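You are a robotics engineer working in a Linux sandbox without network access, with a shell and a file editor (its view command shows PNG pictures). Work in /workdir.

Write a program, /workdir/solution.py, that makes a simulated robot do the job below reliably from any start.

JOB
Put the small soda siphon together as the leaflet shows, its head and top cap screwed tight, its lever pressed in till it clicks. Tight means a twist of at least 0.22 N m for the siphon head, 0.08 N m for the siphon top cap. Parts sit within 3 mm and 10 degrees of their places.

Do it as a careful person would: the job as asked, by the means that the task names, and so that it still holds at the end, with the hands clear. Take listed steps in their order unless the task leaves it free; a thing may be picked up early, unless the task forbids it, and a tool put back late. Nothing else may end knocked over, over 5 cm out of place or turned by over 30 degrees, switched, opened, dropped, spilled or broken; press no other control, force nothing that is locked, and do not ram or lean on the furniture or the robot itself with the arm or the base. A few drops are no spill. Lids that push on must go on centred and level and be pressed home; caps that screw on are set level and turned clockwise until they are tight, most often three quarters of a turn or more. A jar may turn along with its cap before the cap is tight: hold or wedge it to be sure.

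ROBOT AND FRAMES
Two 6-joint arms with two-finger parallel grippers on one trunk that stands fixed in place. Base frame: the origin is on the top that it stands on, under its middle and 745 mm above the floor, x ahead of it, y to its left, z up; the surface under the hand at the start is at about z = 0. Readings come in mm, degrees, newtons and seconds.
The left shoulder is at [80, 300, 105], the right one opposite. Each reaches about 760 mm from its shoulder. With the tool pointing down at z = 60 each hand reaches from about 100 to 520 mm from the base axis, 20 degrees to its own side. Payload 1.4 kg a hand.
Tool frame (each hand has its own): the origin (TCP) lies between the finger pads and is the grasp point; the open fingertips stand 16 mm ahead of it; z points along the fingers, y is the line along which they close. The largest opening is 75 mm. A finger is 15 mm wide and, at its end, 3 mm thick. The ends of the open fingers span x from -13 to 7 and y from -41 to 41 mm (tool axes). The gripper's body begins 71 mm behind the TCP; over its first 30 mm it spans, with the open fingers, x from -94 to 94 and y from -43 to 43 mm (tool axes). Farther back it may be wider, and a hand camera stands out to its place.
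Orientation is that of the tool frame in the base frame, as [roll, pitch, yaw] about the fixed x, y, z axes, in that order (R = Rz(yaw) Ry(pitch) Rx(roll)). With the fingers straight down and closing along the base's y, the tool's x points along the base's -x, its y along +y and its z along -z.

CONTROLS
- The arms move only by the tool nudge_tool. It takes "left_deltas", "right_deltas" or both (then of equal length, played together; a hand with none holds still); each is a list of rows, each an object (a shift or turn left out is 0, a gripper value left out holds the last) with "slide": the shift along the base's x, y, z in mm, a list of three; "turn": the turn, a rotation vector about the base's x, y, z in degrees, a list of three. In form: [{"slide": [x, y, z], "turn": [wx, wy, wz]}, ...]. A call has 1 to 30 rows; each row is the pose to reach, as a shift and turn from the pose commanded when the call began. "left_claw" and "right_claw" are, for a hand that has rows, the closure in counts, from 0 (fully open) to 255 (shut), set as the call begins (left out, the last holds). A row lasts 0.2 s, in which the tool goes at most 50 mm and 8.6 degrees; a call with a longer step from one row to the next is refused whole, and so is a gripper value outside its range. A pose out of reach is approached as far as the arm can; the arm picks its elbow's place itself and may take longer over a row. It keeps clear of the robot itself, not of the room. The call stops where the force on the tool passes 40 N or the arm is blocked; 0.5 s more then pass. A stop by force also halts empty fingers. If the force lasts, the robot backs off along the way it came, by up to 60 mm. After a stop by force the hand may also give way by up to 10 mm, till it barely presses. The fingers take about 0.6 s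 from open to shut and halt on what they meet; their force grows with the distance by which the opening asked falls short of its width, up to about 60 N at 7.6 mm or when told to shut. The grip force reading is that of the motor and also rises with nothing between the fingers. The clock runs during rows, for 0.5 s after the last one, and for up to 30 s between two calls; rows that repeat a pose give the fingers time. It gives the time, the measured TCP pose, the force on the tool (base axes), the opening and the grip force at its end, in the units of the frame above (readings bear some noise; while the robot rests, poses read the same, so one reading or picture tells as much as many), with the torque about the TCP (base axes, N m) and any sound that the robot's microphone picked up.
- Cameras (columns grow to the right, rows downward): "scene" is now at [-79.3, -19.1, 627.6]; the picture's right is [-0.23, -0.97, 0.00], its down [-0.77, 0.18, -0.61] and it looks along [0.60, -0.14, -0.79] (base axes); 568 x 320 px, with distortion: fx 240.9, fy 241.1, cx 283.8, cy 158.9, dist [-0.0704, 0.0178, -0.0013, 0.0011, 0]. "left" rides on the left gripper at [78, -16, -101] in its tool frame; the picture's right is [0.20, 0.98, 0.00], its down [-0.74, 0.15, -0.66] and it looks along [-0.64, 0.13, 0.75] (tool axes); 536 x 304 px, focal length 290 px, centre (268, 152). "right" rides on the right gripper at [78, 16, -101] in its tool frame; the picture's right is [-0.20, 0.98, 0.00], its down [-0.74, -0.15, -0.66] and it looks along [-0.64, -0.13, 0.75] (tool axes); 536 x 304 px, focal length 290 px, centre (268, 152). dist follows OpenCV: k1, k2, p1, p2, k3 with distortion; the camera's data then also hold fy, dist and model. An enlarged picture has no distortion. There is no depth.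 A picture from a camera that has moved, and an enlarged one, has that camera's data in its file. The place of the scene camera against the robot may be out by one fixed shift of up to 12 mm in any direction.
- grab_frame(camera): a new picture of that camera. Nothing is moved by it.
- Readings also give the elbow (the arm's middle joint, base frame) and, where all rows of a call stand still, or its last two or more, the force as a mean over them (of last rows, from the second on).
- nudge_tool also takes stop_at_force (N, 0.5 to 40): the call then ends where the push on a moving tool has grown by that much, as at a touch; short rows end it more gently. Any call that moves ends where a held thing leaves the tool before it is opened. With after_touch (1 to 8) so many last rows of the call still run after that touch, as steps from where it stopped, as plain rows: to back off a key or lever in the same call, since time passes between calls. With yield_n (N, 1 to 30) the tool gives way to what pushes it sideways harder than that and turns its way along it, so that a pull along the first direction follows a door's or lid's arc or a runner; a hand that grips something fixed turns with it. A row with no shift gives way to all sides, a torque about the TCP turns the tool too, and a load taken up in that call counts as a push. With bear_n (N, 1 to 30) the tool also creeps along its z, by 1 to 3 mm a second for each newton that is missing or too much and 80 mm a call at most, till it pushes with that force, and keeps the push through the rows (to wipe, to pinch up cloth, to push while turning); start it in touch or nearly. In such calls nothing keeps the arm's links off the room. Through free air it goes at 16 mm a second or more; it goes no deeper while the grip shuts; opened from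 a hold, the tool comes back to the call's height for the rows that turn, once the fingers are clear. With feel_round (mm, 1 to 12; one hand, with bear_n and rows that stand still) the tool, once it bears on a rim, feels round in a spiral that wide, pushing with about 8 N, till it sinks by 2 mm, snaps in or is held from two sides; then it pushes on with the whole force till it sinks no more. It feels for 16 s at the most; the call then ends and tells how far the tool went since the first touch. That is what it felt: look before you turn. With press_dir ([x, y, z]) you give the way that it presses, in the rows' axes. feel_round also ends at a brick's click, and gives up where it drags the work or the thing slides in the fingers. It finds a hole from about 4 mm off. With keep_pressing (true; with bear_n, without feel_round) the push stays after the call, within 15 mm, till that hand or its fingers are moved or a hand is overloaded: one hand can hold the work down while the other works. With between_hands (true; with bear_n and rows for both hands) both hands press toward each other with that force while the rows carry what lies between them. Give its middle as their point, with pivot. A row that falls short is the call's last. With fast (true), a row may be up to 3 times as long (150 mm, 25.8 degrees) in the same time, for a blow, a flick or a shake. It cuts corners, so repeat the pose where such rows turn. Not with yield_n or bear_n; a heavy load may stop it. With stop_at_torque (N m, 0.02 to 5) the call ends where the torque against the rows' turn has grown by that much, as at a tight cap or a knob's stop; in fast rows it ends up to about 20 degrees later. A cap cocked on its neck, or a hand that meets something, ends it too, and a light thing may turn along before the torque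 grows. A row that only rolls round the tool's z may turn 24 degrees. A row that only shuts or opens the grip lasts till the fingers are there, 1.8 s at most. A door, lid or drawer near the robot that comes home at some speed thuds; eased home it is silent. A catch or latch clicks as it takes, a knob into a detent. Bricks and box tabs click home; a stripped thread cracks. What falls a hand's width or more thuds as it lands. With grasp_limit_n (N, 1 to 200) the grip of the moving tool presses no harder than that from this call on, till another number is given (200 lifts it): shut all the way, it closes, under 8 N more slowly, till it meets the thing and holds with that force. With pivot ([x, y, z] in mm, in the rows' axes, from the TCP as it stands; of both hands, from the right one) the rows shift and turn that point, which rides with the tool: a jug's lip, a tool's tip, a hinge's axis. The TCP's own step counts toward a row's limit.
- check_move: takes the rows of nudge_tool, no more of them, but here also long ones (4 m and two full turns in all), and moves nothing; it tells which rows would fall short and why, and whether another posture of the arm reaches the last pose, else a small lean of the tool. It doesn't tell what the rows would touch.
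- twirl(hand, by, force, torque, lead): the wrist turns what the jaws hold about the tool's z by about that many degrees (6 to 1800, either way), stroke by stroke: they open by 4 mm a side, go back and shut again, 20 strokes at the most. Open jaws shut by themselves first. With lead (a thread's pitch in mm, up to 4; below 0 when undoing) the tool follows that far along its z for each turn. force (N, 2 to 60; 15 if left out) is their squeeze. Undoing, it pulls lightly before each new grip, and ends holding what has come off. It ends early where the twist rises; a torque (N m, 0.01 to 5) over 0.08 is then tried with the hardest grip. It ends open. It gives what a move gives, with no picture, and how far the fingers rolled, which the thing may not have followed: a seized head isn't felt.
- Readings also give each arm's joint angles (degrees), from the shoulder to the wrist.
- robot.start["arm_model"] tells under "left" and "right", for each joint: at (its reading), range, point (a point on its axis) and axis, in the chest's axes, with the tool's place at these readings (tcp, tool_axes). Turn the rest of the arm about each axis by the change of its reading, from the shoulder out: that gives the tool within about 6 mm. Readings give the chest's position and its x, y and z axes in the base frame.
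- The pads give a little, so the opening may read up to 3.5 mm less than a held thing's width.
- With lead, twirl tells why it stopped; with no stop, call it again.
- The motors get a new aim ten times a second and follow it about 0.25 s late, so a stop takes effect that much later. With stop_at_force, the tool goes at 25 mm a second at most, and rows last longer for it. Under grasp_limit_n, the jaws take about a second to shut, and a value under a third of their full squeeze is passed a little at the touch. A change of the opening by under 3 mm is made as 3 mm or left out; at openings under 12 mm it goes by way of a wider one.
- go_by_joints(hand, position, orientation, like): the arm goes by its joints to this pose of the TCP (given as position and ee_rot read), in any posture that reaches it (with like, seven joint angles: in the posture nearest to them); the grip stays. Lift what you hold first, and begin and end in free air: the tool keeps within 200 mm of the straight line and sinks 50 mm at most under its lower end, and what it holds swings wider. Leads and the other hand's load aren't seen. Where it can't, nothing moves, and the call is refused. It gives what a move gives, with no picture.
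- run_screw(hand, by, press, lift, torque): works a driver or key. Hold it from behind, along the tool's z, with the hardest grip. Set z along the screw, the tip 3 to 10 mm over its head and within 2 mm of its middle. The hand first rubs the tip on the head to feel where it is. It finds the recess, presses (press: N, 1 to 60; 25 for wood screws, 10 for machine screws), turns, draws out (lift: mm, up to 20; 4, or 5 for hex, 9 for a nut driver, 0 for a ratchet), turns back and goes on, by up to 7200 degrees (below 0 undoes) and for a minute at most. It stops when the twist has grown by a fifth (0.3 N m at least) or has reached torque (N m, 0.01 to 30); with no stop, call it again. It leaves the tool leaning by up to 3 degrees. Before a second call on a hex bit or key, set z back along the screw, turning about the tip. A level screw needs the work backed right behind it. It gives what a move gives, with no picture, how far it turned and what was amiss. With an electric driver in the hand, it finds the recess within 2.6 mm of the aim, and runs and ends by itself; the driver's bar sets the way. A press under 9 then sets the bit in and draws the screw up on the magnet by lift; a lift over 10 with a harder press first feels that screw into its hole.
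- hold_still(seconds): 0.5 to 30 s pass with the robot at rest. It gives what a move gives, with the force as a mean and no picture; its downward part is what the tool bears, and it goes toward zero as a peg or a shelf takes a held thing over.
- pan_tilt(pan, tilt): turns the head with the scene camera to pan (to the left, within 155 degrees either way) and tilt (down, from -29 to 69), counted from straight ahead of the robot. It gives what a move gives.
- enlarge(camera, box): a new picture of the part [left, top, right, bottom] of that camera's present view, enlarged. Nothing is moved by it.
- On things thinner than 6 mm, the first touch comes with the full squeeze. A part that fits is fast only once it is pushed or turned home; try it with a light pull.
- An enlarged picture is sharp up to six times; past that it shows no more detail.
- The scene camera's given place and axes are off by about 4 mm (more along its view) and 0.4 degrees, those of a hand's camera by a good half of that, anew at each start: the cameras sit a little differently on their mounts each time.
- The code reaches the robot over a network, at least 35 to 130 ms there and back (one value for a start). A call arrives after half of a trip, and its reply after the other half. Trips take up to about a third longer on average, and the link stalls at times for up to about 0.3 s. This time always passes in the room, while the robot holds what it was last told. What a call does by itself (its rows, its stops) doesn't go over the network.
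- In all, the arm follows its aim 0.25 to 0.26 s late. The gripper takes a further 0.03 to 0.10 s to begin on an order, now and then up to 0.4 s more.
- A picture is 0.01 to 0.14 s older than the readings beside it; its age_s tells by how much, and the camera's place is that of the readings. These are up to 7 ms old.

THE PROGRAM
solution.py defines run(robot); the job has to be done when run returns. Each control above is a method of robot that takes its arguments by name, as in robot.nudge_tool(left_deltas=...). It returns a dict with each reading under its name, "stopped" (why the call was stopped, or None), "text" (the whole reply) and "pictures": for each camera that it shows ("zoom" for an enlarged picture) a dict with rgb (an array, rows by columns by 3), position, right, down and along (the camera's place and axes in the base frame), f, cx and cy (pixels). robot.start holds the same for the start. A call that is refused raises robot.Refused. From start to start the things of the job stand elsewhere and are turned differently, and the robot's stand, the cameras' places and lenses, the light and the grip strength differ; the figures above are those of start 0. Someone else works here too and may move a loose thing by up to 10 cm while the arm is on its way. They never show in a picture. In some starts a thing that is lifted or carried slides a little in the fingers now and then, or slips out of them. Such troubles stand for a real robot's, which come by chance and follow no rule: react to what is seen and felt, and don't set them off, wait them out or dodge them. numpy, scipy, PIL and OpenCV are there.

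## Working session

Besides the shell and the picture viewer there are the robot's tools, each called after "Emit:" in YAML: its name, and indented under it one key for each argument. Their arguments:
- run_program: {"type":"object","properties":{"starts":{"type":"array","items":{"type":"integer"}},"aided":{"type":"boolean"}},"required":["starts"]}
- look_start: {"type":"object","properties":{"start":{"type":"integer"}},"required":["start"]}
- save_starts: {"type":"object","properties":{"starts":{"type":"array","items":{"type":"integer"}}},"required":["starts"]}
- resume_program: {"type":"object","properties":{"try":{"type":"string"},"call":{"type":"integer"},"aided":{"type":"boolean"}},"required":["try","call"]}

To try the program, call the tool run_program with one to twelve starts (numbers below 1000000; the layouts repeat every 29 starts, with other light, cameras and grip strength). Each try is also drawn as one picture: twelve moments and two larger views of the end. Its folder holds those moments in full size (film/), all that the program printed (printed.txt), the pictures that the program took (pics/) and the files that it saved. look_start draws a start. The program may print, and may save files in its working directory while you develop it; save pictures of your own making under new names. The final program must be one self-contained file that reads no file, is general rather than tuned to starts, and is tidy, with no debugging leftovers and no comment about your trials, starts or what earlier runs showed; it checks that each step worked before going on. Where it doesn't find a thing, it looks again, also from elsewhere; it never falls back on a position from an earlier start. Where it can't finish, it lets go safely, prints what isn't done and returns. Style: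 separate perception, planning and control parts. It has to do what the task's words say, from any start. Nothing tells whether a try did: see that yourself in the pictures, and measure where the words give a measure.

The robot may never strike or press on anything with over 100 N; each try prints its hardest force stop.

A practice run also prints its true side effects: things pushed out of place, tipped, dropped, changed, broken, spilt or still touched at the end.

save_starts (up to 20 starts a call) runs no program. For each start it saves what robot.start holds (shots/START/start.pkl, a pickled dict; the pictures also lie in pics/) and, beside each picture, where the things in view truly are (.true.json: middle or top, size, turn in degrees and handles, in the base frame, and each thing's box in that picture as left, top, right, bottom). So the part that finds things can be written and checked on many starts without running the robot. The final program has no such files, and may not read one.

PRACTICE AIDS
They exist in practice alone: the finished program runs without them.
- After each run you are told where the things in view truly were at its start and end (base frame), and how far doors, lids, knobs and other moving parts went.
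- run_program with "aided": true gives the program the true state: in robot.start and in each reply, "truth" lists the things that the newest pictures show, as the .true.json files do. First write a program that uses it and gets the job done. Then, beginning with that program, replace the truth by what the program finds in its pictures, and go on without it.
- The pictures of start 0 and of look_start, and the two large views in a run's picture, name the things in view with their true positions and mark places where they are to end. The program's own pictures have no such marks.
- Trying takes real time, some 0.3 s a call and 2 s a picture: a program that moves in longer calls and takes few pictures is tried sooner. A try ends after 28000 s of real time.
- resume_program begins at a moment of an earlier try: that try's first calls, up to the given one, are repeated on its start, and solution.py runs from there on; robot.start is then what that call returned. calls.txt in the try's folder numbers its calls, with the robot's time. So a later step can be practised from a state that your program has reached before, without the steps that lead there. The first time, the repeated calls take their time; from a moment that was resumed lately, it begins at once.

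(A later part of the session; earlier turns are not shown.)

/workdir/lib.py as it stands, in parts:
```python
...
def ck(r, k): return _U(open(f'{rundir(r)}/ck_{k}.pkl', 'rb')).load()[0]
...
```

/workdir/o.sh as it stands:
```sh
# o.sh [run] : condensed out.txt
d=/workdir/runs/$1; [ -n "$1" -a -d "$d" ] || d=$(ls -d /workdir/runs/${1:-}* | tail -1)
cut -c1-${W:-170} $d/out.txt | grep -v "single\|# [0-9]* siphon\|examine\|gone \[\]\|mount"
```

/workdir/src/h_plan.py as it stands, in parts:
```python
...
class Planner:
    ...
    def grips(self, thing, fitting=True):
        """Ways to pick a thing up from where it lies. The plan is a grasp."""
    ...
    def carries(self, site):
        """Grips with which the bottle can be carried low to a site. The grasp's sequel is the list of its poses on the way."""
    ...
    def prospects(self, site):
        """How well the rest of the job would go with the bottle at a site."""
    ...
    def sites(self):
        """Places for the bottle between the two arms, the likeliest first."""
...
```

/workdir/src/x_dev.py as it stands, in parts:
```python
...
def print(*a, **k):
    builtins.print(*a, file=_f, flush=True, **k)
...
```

View /workdir/runs/068_start85/film.png

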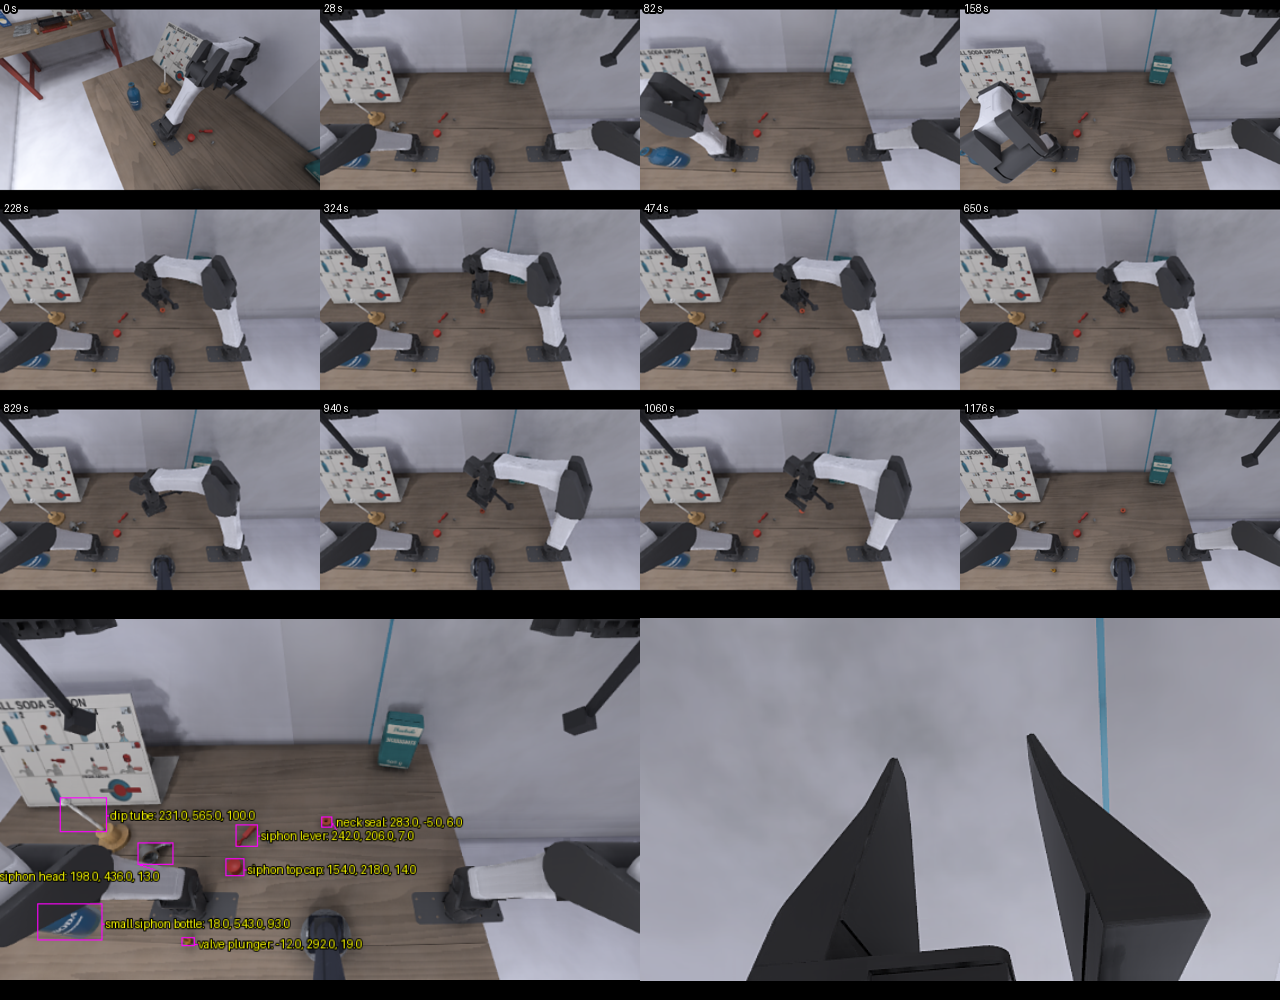

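```bash
cd /workdir && W=150 sh o.sh 068_start85 | head -90; cat lib.py; cat g11.py
```

```text
===== STEP 0 look at the table: call 0 clock 0.0 real 0 cpu 1
  # 12 sight stand 0.56 n198 [222.19 557.29  -0.05] axis [ 1.74 -0.82]
  # 13 sight lever 0.75 n148 [220.07 222.74  -6.31] axis [-1.27 -0.61]
  # 14 sight cap 0.86 n90 [151.1  234.52   2.52] axis [-1.26 -1.97]
  # 15 sight lever 0.65 n202 [219.47 231.3   -2.89] axis [-0.02 -1.97]
  # 16 sight plunger 0.71 n124 [-17.76 301.39  -0.96] axis [ 1.14 -0.18]
  # 17 sight lever 0.62 n203 [218.61 224.71   2.27] axis [-1.62 -0.68]
===== STEP 1 stand the bottle between the arms: call 50 clock 51.2 real 37 cpu 9
site [ 11.37 507.64   0.  ] [ 11.37 507.64   0.  ]
===== STEP 2 put the seal in place: call 51 clock 82.3 real 76 cpu 42
approach seal left 2 merit 10 lean -32 [  4.66   7.45 141.32  70.21  -1.48  43.08]
  # 19 sight seal 0.88 n108 [117.62 399.67   0.3 ] axis [ 1.88 -0.57]
Trouble: there is no way to grip the seal
approach seal left 42 merit 7 lean 0 [ 43.18 -26.66 147.78  58.3   -1.23  37.26]
  # 20 sight seal 0.10 n192 [128.94 410.21   3.43] axis [ 0.7  -0.43]
Trouble: the seal is not where it was
  gone ['seal']
  # 23 sight seal 0.84 n116 [117.35 435.79  -2.36] axis [0.66 0.83]
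  # 24 sight seal 0.86 n194 [118.14 436.67  -1.92] axis [0.62 0.81]
approach seal left 142 merit 15 lean 0 [ 71.23 -15.94 142.08  53.05  -1.87 -21.01]
  # 25 sight seal 0.85 n184 [118.72 438.    -1.55] axis [0.13 0.82]
  # 26 sight head 0.64 n347 [164.6  431.96  25.57] axis [36.75 41.48]
  # 27 sight seal 0.85 n225 [117.44 438.26  -1.23] axis [0.26 0.77]
at grasp t182.6 left p [117.48 440.1   18.43] lag [0.39 1.01 1.04] E [ 0.36 -0.1  -1.25 -0.06] F [ 1.4 -0.1  2.2] M [-0.02  0.01  0.06] w 40.0 0.0 Non
lifted t185.9 left p [117.58 439.1   40.69] lag [-0.56 -0.17 -2.36] E [-0.16  0.09  2.65  0.01] F [-0.4 -0.8 -2. ] M [ 0.04 -0.04 -0.01] w 24.3 1.4 No
  # 28 inspect seal 0.79 n183 [117.45 438.56  20.66] axis [0.11 0.4 ]
   in hand change [-0.29  0.07  0.12] [-1.71  0.18  1.6 ]
  # 29 inspect seal 0.73 n189 [281.84   1.05  27.02] axis [-0.44  0.29]
   in hand change [ 0.19 -0.26  0.08] [ 0.08 -0.   -0.17]
put down t197.3 left p [281.15  -1.22  17.22] lag [ 1.76 -0.06  2.56] E [-0.24 -0.37 -1.29  0.01] F [-0.1  0.   1.8] M [0.03 0.03 0.02] w 24.3 1.1 Non
  # 30 sight seal 0.86 n176 [280.06  -1.27  -1.81] axis [0.32 0.03]
  # 31 sight seal 0.86 n227 [282.2   -0.56  -1.66] axis [0.16 0.18]
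approach seal right 935 merit 34 lean 0 [54.08 33.93 82.42 61.08  0.08  0.22]
  # 32 sight seal 0.86 n223 [281.41  -0.7   -1.36] axis [0.07 0.24]
  # 33 sight seal 0.86 n225 [283.09  -1.29  -1.42] axis [0.1  0.06]
at grasp t230.4 right p [282.41  -0.29  21.22] lag [-0.04  0.41  2.56] E [-0.01 -0.19 -1.03  0.02] F [0.6 1.4 0.7] M [-0.02  0.   -0.01] w 50.0 0.1 No
lifted t233.9 right p [281.58  -2.12  43.24] lag [-1.29 -1.37 -2.79] E [ 0.23  0.31  1.13 -0.01] F [-4.7 -6.4 -3.4] M [ 0.02 -0.01 -0.02] w 24.3 1.3 N
  # 34 inspect seal 0.77 n180 [282.15  -1.93  19.43] axis [-0.03  0.45]
   in hand change [ 0.01 -0.59  0.45] [-2.2  -0.18  2.58]
  # 35 inspect seal 0.71 n184 [279.09   0.58  22.93] axis [-0.4  0.1]
   in hand change [-0.17 -0.63  0.32] [-0.06 -0.01  0.13]
put down t240.2 right p [278.38  -0.3   20.66] lag [-1.4   0.88  1.88] E [-0.02  0.2  -0.42  0.01] F [2.9 2.2 2.1] M [-0.09  0.06  0.02] w 24.3 1.0 No
  # 36 sight seal 0.87 n200 [277.06  -1.34  -1.13] axis [0.22 0.06]
  # 37 sight seal 0.85 n229 [278.06  -1.55  -0.19] axis [-0.03  0.  ]
approach seal right 947 merit 34 lean 0 [55.18 33.53 83.15 60.81 -0.06 -5.53]
  # 38 sight seal 0.85 n228 [277.14  -1.86  -1.13] axis [-0.22  0.26]
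  # 39 sight seal 0.85 n226 [278.97  -2.38  -0.77] axis [-0.02  0.23]
at grasp t267.9 right p [277.92  -0.71  21.43] lag [-0.37 -0.27  3.19] E [ 0.04  0.07 -1.4  -0.08] F [0.1 0.5 0.4] M [-0.03  0.    0.02] w 50.0 0.0 No
lifted t271.2 right p [277.77  -0.36  41.48] lag [-0.15 -0.4  -3.99] E [ 0.11  0.27  1.61 -0.01] F [-2.8 -1.8 -2.4] M [ 0.03 -0.03  0.02] w 24.3 2.2 N
  # 40 inspect seal 0.71 n182 [278.34  -0.23  17.15] axis [-0.48 -0.74]
   in hand change [-0.1  -1.38  0.13] [-1.79 -0.38  2.9 ]
  # 41 inspect seal 0.63 n186 [279.82   0.66  23.16] axis [-1.61 -0.46]
   in hand change [-0.73 -1.85 -0.07] [-0.15 -0.11  0.47]
put down t277.5 right p [280.1    0.24  22.28] lag [-0.45 -1.07  2.06] E [-0.13  0.48 -0.79 -0.01] F [-1.3 -0.2  0. ] M [-0.04  0.02 -0.01] w 24.3 1.9
  # 42 sight seal 0.86 n201 [276.85  -1.36  -0.86] axis [0.13 0.21]
  # 43 sight seal 0.85 n228 [276.87  -0.73  -0.1 ] axis [-0.09  0.14]
approach seal right 947 merit 34 lean 0 [55.13 33.52 83.21 60.76 -0.17 -4.94]
  # 44 sight seal 0.85 n228 [275.32  -0.78  -1.02] axis [-0.18  0.39]
  # 45 sight seal 0.87 n226 [277.33  -1.    -0.85] axis [-0.13  0.28]
at grasp t307.3 right p [277.75  -0.02  21.24] lag [-2.07  0.22  0.83] E [ 0.36 -0.   -0.4  -0.03] F [-5.6 -7.8 -1.3] M [ 0.01 -0.01  0.08] w 50.0 0.0
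lifted t310.9 right p [278.29   0.35  41.54] lag [-0.68 -0.31 -4.1 ] E [ 0.06 -0.05  1.81  0.  ] F [ 1.6  1.1 -0.8] M [ 0.   -0.02 -0.02] w 24.3 1.4 N
  # 46 inspect seal 0.69 n186 [278.57   0.06  16.95] axis [-0.71 -1.2 ]
   in hand change [-0.48 -1.46 -0.09] [-1.57 -0.41  3.35]
  # 47 inspect seal 0.63 n192 [279.7    2.13  23.15] axis [-1.52 -0.2 ]
   in hand change [-0.39 -1.5  -0.19] [ 0.02 -0.05  0.22]
put down t317.4 right p [281.2   -0.03  23.02] lag [0.18 0.34 2.91] E [-0.3   0.11 -0.99  0.04] F [-0.5  0.8  1. ] M [-0.05  0.    0.  ] w 24.3 1.6 No
  # 48 sight seal 0.86 n202 [277.15  -1.06  -0.77] axis [0.17 0.03]
Trouble: there is no way to grip the seal
  # 49 sight seal 0.85 n229 [277.81  -1.01  -0.58] axis [-0.03  0.06]
approach seal right 949 merit 34 lean 0 [55.19 33.61 83.08 60.79 -0.09 -5.29]
  # 50 sight seal 0.85 n228 [276.05  -0.95  -0.92] axis [-0.17  0.38]
  # 51 sight seal 0.85 n226 [276.21   0.3   -1.07] axis [-0.08  0.15]
at grasp t354.6 right p [277.35   0.3   21.46] lag [-1.06 -0.29 -1.35] E [ 0.12  0.23  0.46 -0.  ] F [-1.7 -3.5 -0.3] M [0.07 0.   0.07] w 50.0 0.1 No
lifted t358.0 right p [277.17   0.5   45.47] lag [-0.64 -0.26 -0.92] E [0.07 0.13 0.34 0.01] F [-0.5 -1.4  0.3] M [ 0.01 -0.01 -0.01] w 24.3 2.3 None 
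  # 52 inspect seal 0.62 n180 [278.83   2.28  18.62] axis [-1.35 -2.86]
   in hand change [ 0.01 -3.26  0.04] [-3.45 -0.67  5.39]
  # 53 inspect seal 0.59 n190 [280.17  -1.13  23.42] axis [0.44 0.57]
   in hand change [-0.48  0.16 -0.12] [ 0.05  0.01 -0.12]
put down t364.9 right p [280.06  -1.42  23.68] lag [0.6  0.33 1.54] E [ 0.08 -0.17 -0.46  0.06] F [1.2 0.3 0.5] M [-0.01  0.02  0.01] w 24.3 2.6 None 
  # 54 sight seal 0.88 n203 [281.77  -4.25  -0.37] axis [-0.36 -0.06]
  # 55 sight seal 0.85 n228 [282.76  -3.89  -0.78] axis [0.14 0.05]
approach seal right 936 merit 34 lean 0 [53.25 33.65 83.11 60.74  0.18  5.17]
  # 56 sight seal 0.86 n226 [282.58  -4.48  -0.96] axis [0.04 0.23]
  # 57 sight seal 0.85 n226 [282.33  -3.61  -0.74] axis [0.12 0.09]
at grasp t397.0 right p [283.66  -2.74  21.38] lag [-0.41  1.31  1.17] E [ 0.1  -0.02 -0.55  0.04] F [1.4 0.9 0.3] M [0.01 0.01 0.03] w 50.0 0.1 None 
lifted t400.4 right p [282.52  -3.58  43.13] lag [-1.65 -0.3  -2.92] E [0.19 0.04 1.29 0.01] F [-1.6 -3.5 -3.5] M [ 0.07 -0.06  0.07] w 24.3 1.5 None 
  # 58 inspect seal 0.77 n189 [281.63  -4.49  21.52] axis [0.66 0.47]
   in hand change [-0.17  0.29  0.03] [-1.09 -0.03  0.23]
  # 59 inspect seal 0.71 n191 [278.5    1.65  23.64] axis [0.03 0.27]
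   in hand change [ 0.01 -0.22  0.1 ] [-0.05 -0.01  0.06]
import glob, pickle, os, numpy as np
_src = ''.join(open(f).read() for f in sorted(glob.glob('/workdir/src/[a-w]_*.py')))
exec(_src)
np.set_printoptions(precision=2, suppress=True, linewidth=200)
def trace(*a, **k): pass
def rundir(r='-'): return sorted(glob.glob('/workdir/runs/*'))[-1] if r == '-' else sorted(glob.glob(f'/workdir/runs/{r}*'))[0]
def log(r='-'):
    out = []
    with open(rundir(r) + '/log.pkl', 'rb') as f:
        while True:
            try: out.append(pickle.load(f))
            except EOFError: return out
def tview(r, n):
    d = pickle.load(open(f'{rundir(r)}/tr/{n:03d}.pkl', 'rb'))
    v = View(dict(rgb=d['rgb'], f=d['f'][0], fy=d['f'][1], cx=d['centre'][0] + .5, cy=d['centre'][1] + .5, dist=d['dist']), d['frame'])
    return v, d
class _U(pickle.Unpickler):
    def persistent_load(s, k): return None if k[0] == 'robot' else {'cls': globals(), 'part': PARTS, 'body': BODIES, 'shape': SHAPES}[k[0]][k[1]]
def ck(r, k): return _U(open(f'{rundir(r)}/ck_{k}.pkl', 'rb')).load()[0]
Thing.former = None
from lib import *
import time
m=ck('064_start56',2); P=m.planner; w=m.world
for name,at in [('seal',(118,357)),('plunger',(-12,292)),('plunger',(-5,300))]:
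  th=w.things[name]; th.place(pose((*at,0)),1)
  print(name,'grips',[(round(o.merit),o.plan.lean) for o in P.grips(th,False)[:4]])
  t=time.time(); r=P.drags(th); print(len(r),time.time()-t)
  for o in r[:6]:
    T=th.T@o.plan.tool; q=o.hand.joints_for(T); print('  ',round(o.merit),o.hand.side,o.plan.lean,round(heading(o.plan.sequel)),T[:3,2],q.round(),P.space(o.hand,3,(name,)).gaps(q)[0,1:].min().round())
```

```bash
cd /workdir && cat > g14.py <<'EOF'
from lib import *
import time
m=ck('068_start85',1); P=m.planner; w=m.world
for n,t in w.things.items(): print(n, None if t.T is None else t.T[:3,3], t.doubt, t.dim, t.standing if t.T is not None else None)
print(P.prospects(P.site))
print([(round(o.merit),o.hand.side,o.plan.lean) for o in P.grips(w.bottle)[:24]])
for s in P.sites()[:5]:
    print(s, P.prospects(s), len(P.carries(s)))
EOF
python3 g14.py; grep -n "" runs/068_start85/out.txt | head -40 | cut -c1-160
```

```text
bottle [ 11.37 507.64   0.  ] 6.0 False True
stand [226.43 561.15   0.  ] 1.0 False True
tube [224.22 562.17  12.  ] 6.0 False True
head [162.04 428.3   26.5 ] 6.0 False False
cap [150.12 221.27   0.  ] 1.0 False True
lever [217.73 225.3    0.  ] 1.0 False True
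seal [116.61 360.62  -0.  ] 25.0 False True
plunger [-16.58 298.91  -0.  ] 1.0 False True
spring [226.07 147.52   0.  ] 6.0 False True
-269.51303336325935
[]
[300.   0.   0.] -90.7927562075227 0
[340.   0.   0.] -90.7927562075227 0
[260.   0.   0.] -90.7927562075227 0
[300.  40.   0.] -90.7927562075227 0
[300. -40.   0.] -90.7927562075227 0
1:===== STEP 0 look at the table: call 0 clock 0.0 real 0 cpu 1
2:  # 1 mount 0.91 n848 [-2.45  2.3  -0.79] axis [-0.07  0.19]
3:  # 2 mount 0.91 n844 [ 2.93  0.97 -2.8 ] axis [-0.03  0.16]
4:  # 3 examine bottle c0.13 0.31 n143 [ 529.67 -267.28   -0.03] axis [0.2  0.61]
5:  # 4 examine bottle c0.53 0.40 n74 [ 11.14 485.9    0.01] axis [-0.23 -0.02]
6:  # 5 examine stand c0.94 0.46 n182 [222.42 543.29   0.07] axis [-0.17 -0.8 ]
7:  # 6 examine tube c0.85 0.70 n175 [220.73 538.59  11.92] axis [0.11 0.62]
8:  # 7 examine head c0.88 0.69 n124 [160.29 408.83  26.9 ] axis [35.97 42.04]
9:  # 8 examine cap c1.00 0.77 n87 [149.11 204.24  -0.16] axis [-0.57  0.07]
10:  # 9 examine lever c1.00 0.79 n103 [214.98 207.21  -0.29] axis [0.01 0.26]
11:  # 10 examine plunger c1.00 0.78 n74 [-14.86 276.45  -0.02] axis [-0.   -0.23]
12:  # 11 examine spring c1.00 0.53 n88 [223.84 130.86  -0.  ] axis [ 0.01 -0.02]
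13:  # 12 sight stand 0.56 n198 [222.19 557.29  -0.05] axis [ 1.74 -0.82]
14:  # 13 sight lever 0.75 n148 [220.07 222.74  -6.31] axis [-1.27 -0.61]
15:  # 14 sight cap 0.86 n90 [151.1  234.52   2.52] axis [-1.26 -1.97]
16:  # 15 sight lever 0.65 n202 [219.47 231.3   -2.89] axis [-0.02 -1.97]
17:  # 16 sight plunger 0.71 n124 [-17.76 301.39  -0.96] axis [ 1.14 -0.18]
18:  # 17 sight lever 0.62 n203 [218.61 224.71   2.27] axis [-1.62 -0.68]
19:  # 18 examine seal c0.89 0.83 n184 [116.64 360.57  -0.87] axis [-0.25  0.38]
20:===== STEP 1 stand the bottle between the arms: call 50 clock 51.2 real 37 cpu 9
21:site [ 11.37 507.64   0.  ] [ 11.37 507.64   0.  ]
22:===== STEP 2 put the seal in place: call 51 clock 82.3 real 76 cpu 42
23:approach seal left 2 merit 10 lean -32 [  4.66   7.45 141.32  70.21  -1.48  43.08]
24:  # 19 sight seal 0.88 n108 [117.62 399.67   0.3 ] axis [ 1.88 -0.57]
25:Trouble: there is no way to grip the seal
26:  gone []
27:approach seal left 42 merit 7 lean 0 [ 43.18 -26.66 147.78  58.3   -1.23  37.26]
28:  # 20 sight seal 0.10 n192 [128.94 410.21   3.43] axis [ 0.7  -0.43]
29:Trouble: the seal is not where it was
30:  gone ['seal']
31:  # 21 examine seal c0.89 0.77 n220 [117.91 436.07  -1.2 ] axis [1.1 0.7]
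32:  # 22 examine seal c0.89 0.76 n219 [116.96 435.61  -1.35] axis [0.58 0.83]
33:  # 23 sight seal 0.84 n116 [117.35 435.79  -2.36] axis [0.66 0.83]
34:  # 24 sight seal 0.86 n194 [118.14 436.67  -1.92] axis [0.62 0.81]
35:approach seal left 142 merit 15 lean 0 [ 71.23 -15.94 142.08  53.05  -1.87 -21.01]
36:  # 25 sight seal 0.85 n184 [118.72 438.    -1.55] axis [0.13 0.82]
37:  # 26 sight head 0.64 n347 [164.6  431.96  25.57] axis [36.75 41.48]
38:  # 27 sight seal 0.85 n225 [117.44 438.26  -1.23] axis [0.26 0.77]
39:at grasp t182.6 left p [117.48 440.1   18.43] lag [0.39 1.01 1.04] E [ 0.36 -0.1  -1.25 -0.06] F [ 1.4 -0.1  2.2] M [-0.02  0.01  0.06] w 40.0 0.0 None {}
40:lifted t185.9 left p [117.58 439.1   40.69] lag [-0.56 -0.17 -2.36] E [-0.16  0.09  2.65  0.01] F [-0.4 -0.8 -2. ] M [ 0.04 -0.04 -0.01] w 24.3 1.4 None {}
```

```bash
cd /workdir && cat src/f_scene.py src/f_survey.py
```

```text
# =====================================================================================
# Perception: what is known of the table and the things on it
# =====================================================================================

def disc(radius):
    return cv2.getStructuringElement(cv2.MORPH_ELLIPSE, (2 * radius + 1, 2 * radius + 1))


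class Ground:
    """A map of the table. What is neither bare top nor beyond an open edge counts as clutter of some height."""

    CELL, CORNER, SIZE = 5.0, np.array([-300.0, -900.0]), (290, 370)
    CLUTTER_HEIGHT = 300.0

    def __init__(self):
        cells = np.stack(np.meshgrid(*map(np.arange, self.SIZE), indexing='ij'), -1)
        self.points = np.dstack([self.CORNER + self.CELL * cells, np.zeros(self.SIZE)])
        self.ahead = (np.abs(self.points[..., 0] - 270) < 130) & (np.abs(self.points[..., 1]) < 200)
        self.bare = np.zeros(self.SIZE, bool)
        self.inset, self.room, self.walls = None, None, []

    def lookup(self, grid, points):
        cells = np.moveaxis((np.asarray(points)[..., :2] - self.CORNER) / self.CELL, -1, 0)
        return ndimage.map_coordinates(grid, cells.reshape(2, -1), order=1, mode='nearest').reshape(cells.shape[1:])

    def distance(self, p):
        return np.maximum(self.lookup(self.room, p), p[..., 2] - self.CLUTTER_HEIGHT)

    def _signed(self, mask):
        return self.CELL * (ndimage.distance_transform_edt(mask) - ndimage.distance_transform_edt(~mask))

    def learn(self, view):
        """Add the bare top that a wide view shows, and find the table's edges."""
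        seen = view.holds(view.project(self.points))
        warmth = view.sample(view.tints(0.8), self.points)[..., 0]
        warm = seen & (warmth > np.median(warmth[seen & self.ahead]) - 0.12)
        labels, _ = ndimage.label(cv2.morphologyEx(warm.astype(np.uint8), cv2.MORPH_OPEN, disc(3)))
        self.bare |= labels == 1 + np.argmax(np.bincount(labels[self.ahead], minlength=2)[1:])
        closed = cv2.morphologyEx(self.bare.astype(np.uint8), cv2.MORPH_CLOSE, disc(10))
        free = self.bare | (cv2.erode(closed, disc(5)) > 0) | (self.points[..., 0] < 40)
        for base in ARM_BASE.values():
            free |= np.linalg.norm(self.points[..., :2] - base[:2], axis=2) < 120
        self.walls, hull = [], cv2.convexHull(np.argwhere(self.bare).astype(np.int32))
        for plane, shade in self._edges(hull, np.where(seen, view.sample(view.tone(0.8), self.points)[..., 0], np.nan)):
            if shade < -0.22:
                self.walls.append(plane)
            else:
                free |= self.points @ plane[:3] + plane[3] < 25
        free = cv2.morphologyEx(free.astype(np.uint8), cv2.MORPH_CLOSE, disc(5)) > 0
        top = cv2.fillConvexPoly(np.zeros(self.SIZE, np.uint8), hull[..., ::-1].copy(), 1) > 0
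        self.room, self.inset = self._signed(free), self._signed(np.pad((top & free)[1:-1, 1:-1], 1))

    def _edges(self, hull, brightness):
        """The table's long straight edges as planes that face inward, each with the shade beyond it, which shows a wall."""
        hull = cv2.approxPolyDP(hull, 2.5, True)[:, 0]
        corners = np.c_[self.CORNER + self.CELL * hull, np.zeros(len(hull))]
        for a, b in zip(corners, np.roll(corners, 1, 0)):
            inward = unit(cross(EZ, b - a))
            inward *= np.sign(inward @ (corners.mean(0) - a))
            points = a + _spaced(norm(b - a), 10)[:, None] * (b - a)
            points = points[self.lookup(self.bare.astype(float), points + 20 * inward) > 0.5]
            shade = self.lookup(brightness, points - 15 * inward) - self.lookup(brightness, points - 70 * inward)
            if np.isfinite(shade).sum() >= 28:
                yield np.append(inward, -inward @ a), np.nanmedian(shade)


class Thing:
    """A thing as last seen: its pose T on the table, or in_hand in the tool's frame, and how far off that may be.
    It is dim while a find awaits a close look, suspect if it may be gone, and tumbled if it may lie any way up.
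    While it is lost, the arms still keep clear of its former pose."""

    def __init__(self, body):
        self.body, self.name, self.shape, self.part = body, body.name, body.shape, PARTS.get(body.name)
        self.T = self.former = self.in_hand = self.landmark = self.scene_ray = None
        self.doubt, self.decoys = 0.0, []
        self.dim = self.suspect = self.tumbled = self.oriented = False

    @property
    def standing(self):
        return self.T[2, 2] > 0.98

    @property
    def centre(self):
        return apply(self.T, self.body.centre)

    def place(self, T, doubt):
        self.T, self.doubt, self.former, self.scene_ray, self.suspect = T, doubt, None, None, False

    def lose(self):
        if self.dim and self.T is not None:
            self.decoys.append(self.centre)
        else:
            self.former = self.T
        self.T = self.landmark = self.scene_ray = None
        self.shape, self.suspect, self.oriented, self.tumbled = self.body.shape, False, False, True


def settled(body, T):
    """T laid on the table in the nearest of the body's resting poses."""
    if body.round:
        rest = min(body.rests, key=lambda rest: abs(rest[2, 2] - T[2, 2]))
        up = rest[2, :3] if abs(rest[2, 2]) > 0.99 else rot_z(heading(T[2, :3]) - heading(rest[2, :3])) @ rest[2, :3]
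    else:
        rest = max(body.rests, key=lambda rest: rest[2, :3] @ T[2, :3])
        up = rest[2, :3]
    centre = apply(T, body.centre)
    return shifted(turned(T, align(T[:3, :3] @ up, EZ), centre), EZ * (apply(rest, body.centre) - centre)[2])


class World:
    """The table, the things, and the parts that have been fitted, each with its pose on the bottle."""

    def __init__(self):
        self.ground = Ground()
        self.things = {name: Thing(body) for name, body in BODIES.items()}
        self.bottle = self.things['bottle']
        self.fitted = {}

    def loose(self):
        return [thing for thing in self.things.values() if thing.T is not None and thing.name not in self.fitted]

    def obstacles(self, ignore=()):
        """The balls of each thing on the table, lost ones too, with a margin for the doubt about its place."""
        poses = [(thing, thing.former if thing.T is None else thing.T) for thing in self.things.values() if thing.name not in ignore]
        return [(moved_balls(T, self.own_balls(thing)), thing.doubt / 3) for thing, T in poses if T is not None]

    def supposing(self, name, T):
        """A copy to plan in, with one thing elsewhere."""
        twin = copy.copy(self)
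        twin.things = {key: copy.copy(thing) for key, thing in self.things.items()}
        twin.bottle = twin.things['bottle']
        twin.things[name].place(T, 2.0)
        return twin

    def fit(self, thing, T):
        """Take down that a part sits on the siphon at about a pose. The bottle's own x follows the spout."""
        if thing.name == 'head':
            self.bottle.T = pose(self.bottle.T[:3, 3], rot_z(heading(T[:3, 0])))
        thing.T = thing.former = thing.landmark = thing.scene_ray = None
        spin = 180 if thing.name == 'lever' else heading(T[:3, 0]) - heading(self.bottle.T[:3, 0])
        self.fitted[thing.name] = pose((0, 0, max(T[2, 3], thing.part.seat)), rot_z(spin))

    def unfit(self, thing):
        del self.fitted[thing.name]
        thing.lose()

    def members(self):
        return {'bottle': np.eye(4), **self.fitted}

    def siphon_shape(self, without=None):
        """The siphon as it looks now, with only those edges whose places are certain."""
        hidden = [without] + [name for cover, names in COVERED.items() if cover in self.fitted for name in names]
        shown = {name: T for name, T in self.members().items() if name not in hidden}
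        covers = [(SHAPES[hull], shown.pop(name)) for name, hull in WITH_PLAY.items() if name in shown]
        members = [(SHAPES['hub' if name == 'head' and not self.bottle.oriented else name], T) for name, T in shown.items()]
        top = max(T[2, 3] + BODIES[name].balls[:, 2].max() for name, T in shown.items() if name != 'plunger')
        return Group(members, covers, (0, 0, top - 3))

    def own_balls(self, thing):
        """The balls that cover a thing, in its own frame. The bottle has those of its parts, too."""
        if thing is self.bottle:
            return np.vstack([moved_balls(T, BODIES[name].balls) for name, T in self.members().items()])
        return thing.body.balls

    def balls_of(self, thing):
        return moved_balls(thing.T, self.own_balls(thing))


# =====================================================================================
# Perception: searching the table for things
# =====================================================================================

BASE_PLATES = [(x, side * y, 0, 16) for side in (-1, 1) for x in (28, 60, 92) for y in range(210, 400, 22)]
ROBOT_BALLS = np.array(BASE_PLATES + [(0, 0, z, 52) for z in (0, 40)] + [(-z / 8, 0, z, 32) for z in range(60, 420, 30)]
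                       + [(*base[:2], z, 52) for base in ARM_BASE.values() for z in (20, 60, 100)], float)


def likeness(tints, tint):
    """Which tints, taken against the table's, are of a thing's kind."""
    along, across = (tints @ axis / (tint @ tint) for axis in (tint, np.array([-tint[1], tint[0]])))
    return (along > 0.5) & (along < 2.2) & (np.abs(across) < 0.14 * along + 0.04 / norm(tint))


class Survey:
    """Finds things by their colour, and makes sure of them by their shape."""

    def __init__(self, eyes):
        self.eyes, self.world, self.ground = eyes, eyes.world, eyes.world.ground

    def against_table(self, view):
        """A view's tints, less those of the bare table round about."""
        tints, points = view.tints(0.6 if view.dist is not None else 1.0), self.ground.points[self.ground.bare]
        points = points[view.holds(view.project(points)) & ((points - view.eye) @ view.frame[:3, 2] > 50)]
        if len(points) < 20:
            return tints * 0
        tints = tints - np.median(view.sample(tints, points[::1 + len(points) // 5000]), 0)
        bare = (np.linalg.norm(tints, axis=2) < 0.11).astype(np.float32)
        weight = cv2.blur(bare, (61, 61)) + 0.02
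        return tints - cv2.blur(tints * bare[..., None], (61, 61)) / weight[..., None]

    def in_the_way(self, thing):
        """The balls of the robot and of the other things."""
        others = [self.world.balls_of(other) for other in self.world.loose() if other is not thing]
        return np.vstack([ROBOT_BALLS] + [hand.arm_balls() for hand in self.eyes.hands.values()] + others)

    def spots(self, view, thing):
        """The pixels at the middles of the patches that could be a thing, the likeliest first."""
        body, tints = thing.body, self.against_table(view)
        mask = likeness(tints, body.tint)
        if norm(body.tint) < 0.3:
            mask &= ~view.shadow(self.in_the_way(thing), 5.0)
            mask &= ~ndimage.binary_dilation(np.linalg.norm(tints, axis=2) > 0.5, iterations=2)
        else:
            mask &= ~view.shadow(np.vstack([np.zeros((0, 4))] + [self.world.balls_of(other) for other in self.world.loose()
                                                                 if other is not thing and other.body.tint @ body.tint > 0]), 2.0)
        count, _, stats, middles = cv2.connectedComponentsWithStats(cv2.morphologyEx(mask.astype(np.uint8), cv2.MORPH_CLOSE, disc(1)))
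        found = []
        for pixels, middle in zip(stats[1:, cv2.CC_STAT_AREA], middles[1:]):
            point = view.on_level(middle, min(body.centre[2], body.area / 100))
            share = pixels / view.scale(point) ** 2 / body.area
            near = min(norm((point - base)[:2]) for base in ARM_BASE.values()) < 720
            if near and pixels >= 3 and 0.2 < share < 3.5 and self.ground.lookup(self.ground.inset, point) > 4:
                found.append((abs(math.log(share)), middle))
        return [middle for _, middle in sorted(found, key=lambda spot: spot[0])[:4]]

    def examine(self, camera, thing, usual, unusual=()):
        """Fit a thing near any of some guessed poses, in an enlarged view. Its merit is that of its edges and of its colour."""
        body, reach = thing.body, 8 + thing.body.radius / 5
        shape = self.world.siphon_shape().around(body.centre) if thing is self.world.bottle else body.shape.around(body.centre)
        balls = self.world.own_balls(thing)
        view = self.eyes.picture(camera, np.vstack([corners_of(moved_balls(T, balls)) for T in [*usual, *unusual]]), reach)
        screen = Balls(self.in_the_way(thing))
        view.covers = [(screen, np.eye(4))]
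        fits = [locate([view], shape, guesses, reach, stiffness(reach, 1.5, 15, rise=1.0), tries=min(8, 2 * len(guesses)))
                for guesses in (usual, unusual) if guesses]
        fit = fits[-1] if fits[-1].score > fits[0].score + 0.06 else fits[0]
        inner = apply(fit.T, body.balls[:, :3])
        inner = inner[~screen.hides(inner, view.eye)]
        patches = cv2.dilate(likeness(self.against_table(view), body.tint).astype(np.float32), disc(math.ceil(view.scale(fit.position))))
        coloured = view.sample(patches, inner).mean() if len(inner) else 0.0
        trace(f'examine {thing.name} c{coloured:.2f}', view, [(shape, fit.T)], fit)
        trust = 0.6 if any(norm(apply(fit.T, body.centre) - decoy) < 30 for decoy in thing.decoys) else 1.0
        return fit.score * min(1.0, 0.3 + coloured) * min(1.0, fit.count / 20) * trust, fit.T

    @staticmethod
    def guesses(view, body, pixel, rests):
        found = []
        for rest in rests:
            centre = view.on_level(pixel, apply(rest, body.centre)[2])
            for yaw in (0,) if body.round and abs(rest[2, 2]) > 0.99 else range(0, 360, 15):
                T = pose(rotation=rot_z(yaw)) @ rest
                found.append(shifted(T, centre - apply(T, body.centre)))
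        return found

    def search(self, camera, view, thing):
        """Look for a thing in a view. Tells whether it was found."""
        body, stand, trials = thing.body, self.world.things['stand'], []
        kinds = [body.usual, body.unusual] if thing.tumbled else [body.usual]
        if thing.name == 'tube':
            kinds, trials = [body.unusual], [[[stand.T @ body.usual[0]]]] if stand.T is not None else []
        trials += [[self.guesses(view, body, pixel, rests) for rests in kinds] for pixel in self.spots(view, thing)]
        best, needed = (0.0, None), 0.25 if thing.name in ('tube', 'spring') else 0.3
        for guesses in trials:
            best = max(best, self.examine(camera, thing, *guesses), key=lambda result: result[0])
            if best[0] > needed + 0.25:
                break
        if best[0] > needed:
            self.eyes.note(thing, settled(body, best[1]), camera, view)
            thing.dim = bool(body.unusual) and (thing.tumbled or best[0] < needed + 0.22)
        return best[0] > needed

    def find(self, camera, things, closely=False):
        """Search a camera's whole view for some things, and if asked its enlarged parts, too. Gives those still missing."""
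        view = self.eyes.picture(camera)
        things = [thing for thing in things if not self.search(camera, view, thing)]
        for x, y in itertools.product((130, 430), (0, 330, -330)) if closely else ():
            if things:
                view = self.eyes.picture(camera, [(x + 170 * a, y + 180 * b, 0) for a in (-1, 1) for b in (-1, 1)])
                things = [thing for thing in things if not self.search(camera, view, thing)]
        return things

    def vanished(self):
        """The things whose places the scene camera shows to be bare now."""
        view = self.eyes.picture('scene')
        tints, gone = self.against_table(view), []
        for thing in self.world.loose():
            points = apply(thing.T, thing.body.balls[:, :3])
            clear = view.holds(view.project(points)) & ~Balls(self.in_the_way(thing) + (0, 0, 0, 8)).hides(points, view.eye)
            if thing.name != 'tube' and clear.mean() > 0.6:
                near = ndimage.binary_dilation(likeness(tints * 1.4, thing.body.tint) | likeness(tints, thing.body.tint), iterations=2)
                if view.sample(near.astype(np.float32), points[clear]).mean() < 0.4:
                    gone.append(thing)
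        return gone



class Coverage:
    """What is left of the chance that a missing thing lies at each point of the table, after the views so far."""

    def __init__(self, survey):
        self.survey, self.eyes, ground = survey, survey.eyes, survey.ground
        points = ground.points[::4, ::4][ground.inset[::4, ::4] > 5] + 8 * EZ
        reach = np.min([np.linalg.norm(points - base, axis=1) for base in ARM_BASE.values()], 0)
        self.points = points[(reach < 700) & (Balls(survey.in_the_way(None)).distance(points) > 0)]
        known = Balls([(0, 0, 0, 0)] + [(*thing.centre, 0) for thing in survey.world.loose()])
        self.chances = 1 / (1 + (known.distance(self.points) / 250) ** 4)

    def _framed(self, name, joints=None):
        """A camera as it stands, or in a posture of its arm, and the points that its picture holds from near enough."""
        camera = copy.copy(self.eyes.camera(name))
        if joints is not None:
            camera.frame = self.eyes.hands[name].model.true_pose(joints) @ self.eyes.mounts[name]
        rays = camera.eye - self.points
        near = np.linalg.norm(rays, axis=1) < (2 * rays[:, 2] if name == 'scene' else min(520.0, 2 * rays[0, 2]))
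        return camera, np.flatnonzero(near & camera.holds(camera.project(self.points), 12))

    def _shown(self, name, joints=None):
        camera, held = self._framed(name, joints)
        arms = [hand.arm_balls(joints if hand.side == name else None) for hand in self.eyes.hands.values()]
        things = [self.eyes.world.balls_of(thing) for thing in self.eyes.world.loose()]
        screen = np.vstack([ROBOT_BALLS] + arms + things) + (0, 0, 0, 10 if name == 'scene' else 2)
        return held[~Balls(screen).hides(self.points[held], camera.eye)]

    def discount(self, name, joints=None):
        self.chances[self._shown(name, joints)] *= 0.15

    def best_view(self, postures):
        """Of some (side, posture), the one from which that hand's camera would show most; None if little is left to see."""
        likely = sorted(postures, key=lambda posture: -self.chances[self._framed(*posture)[1]].sum())[:150]
        gains = [self.chances[self._shown(*posture)].sum() for posture in likely]
        return likely[int(np.argmax(gains))] if max(gains, default=0) > 1.5 else None
```

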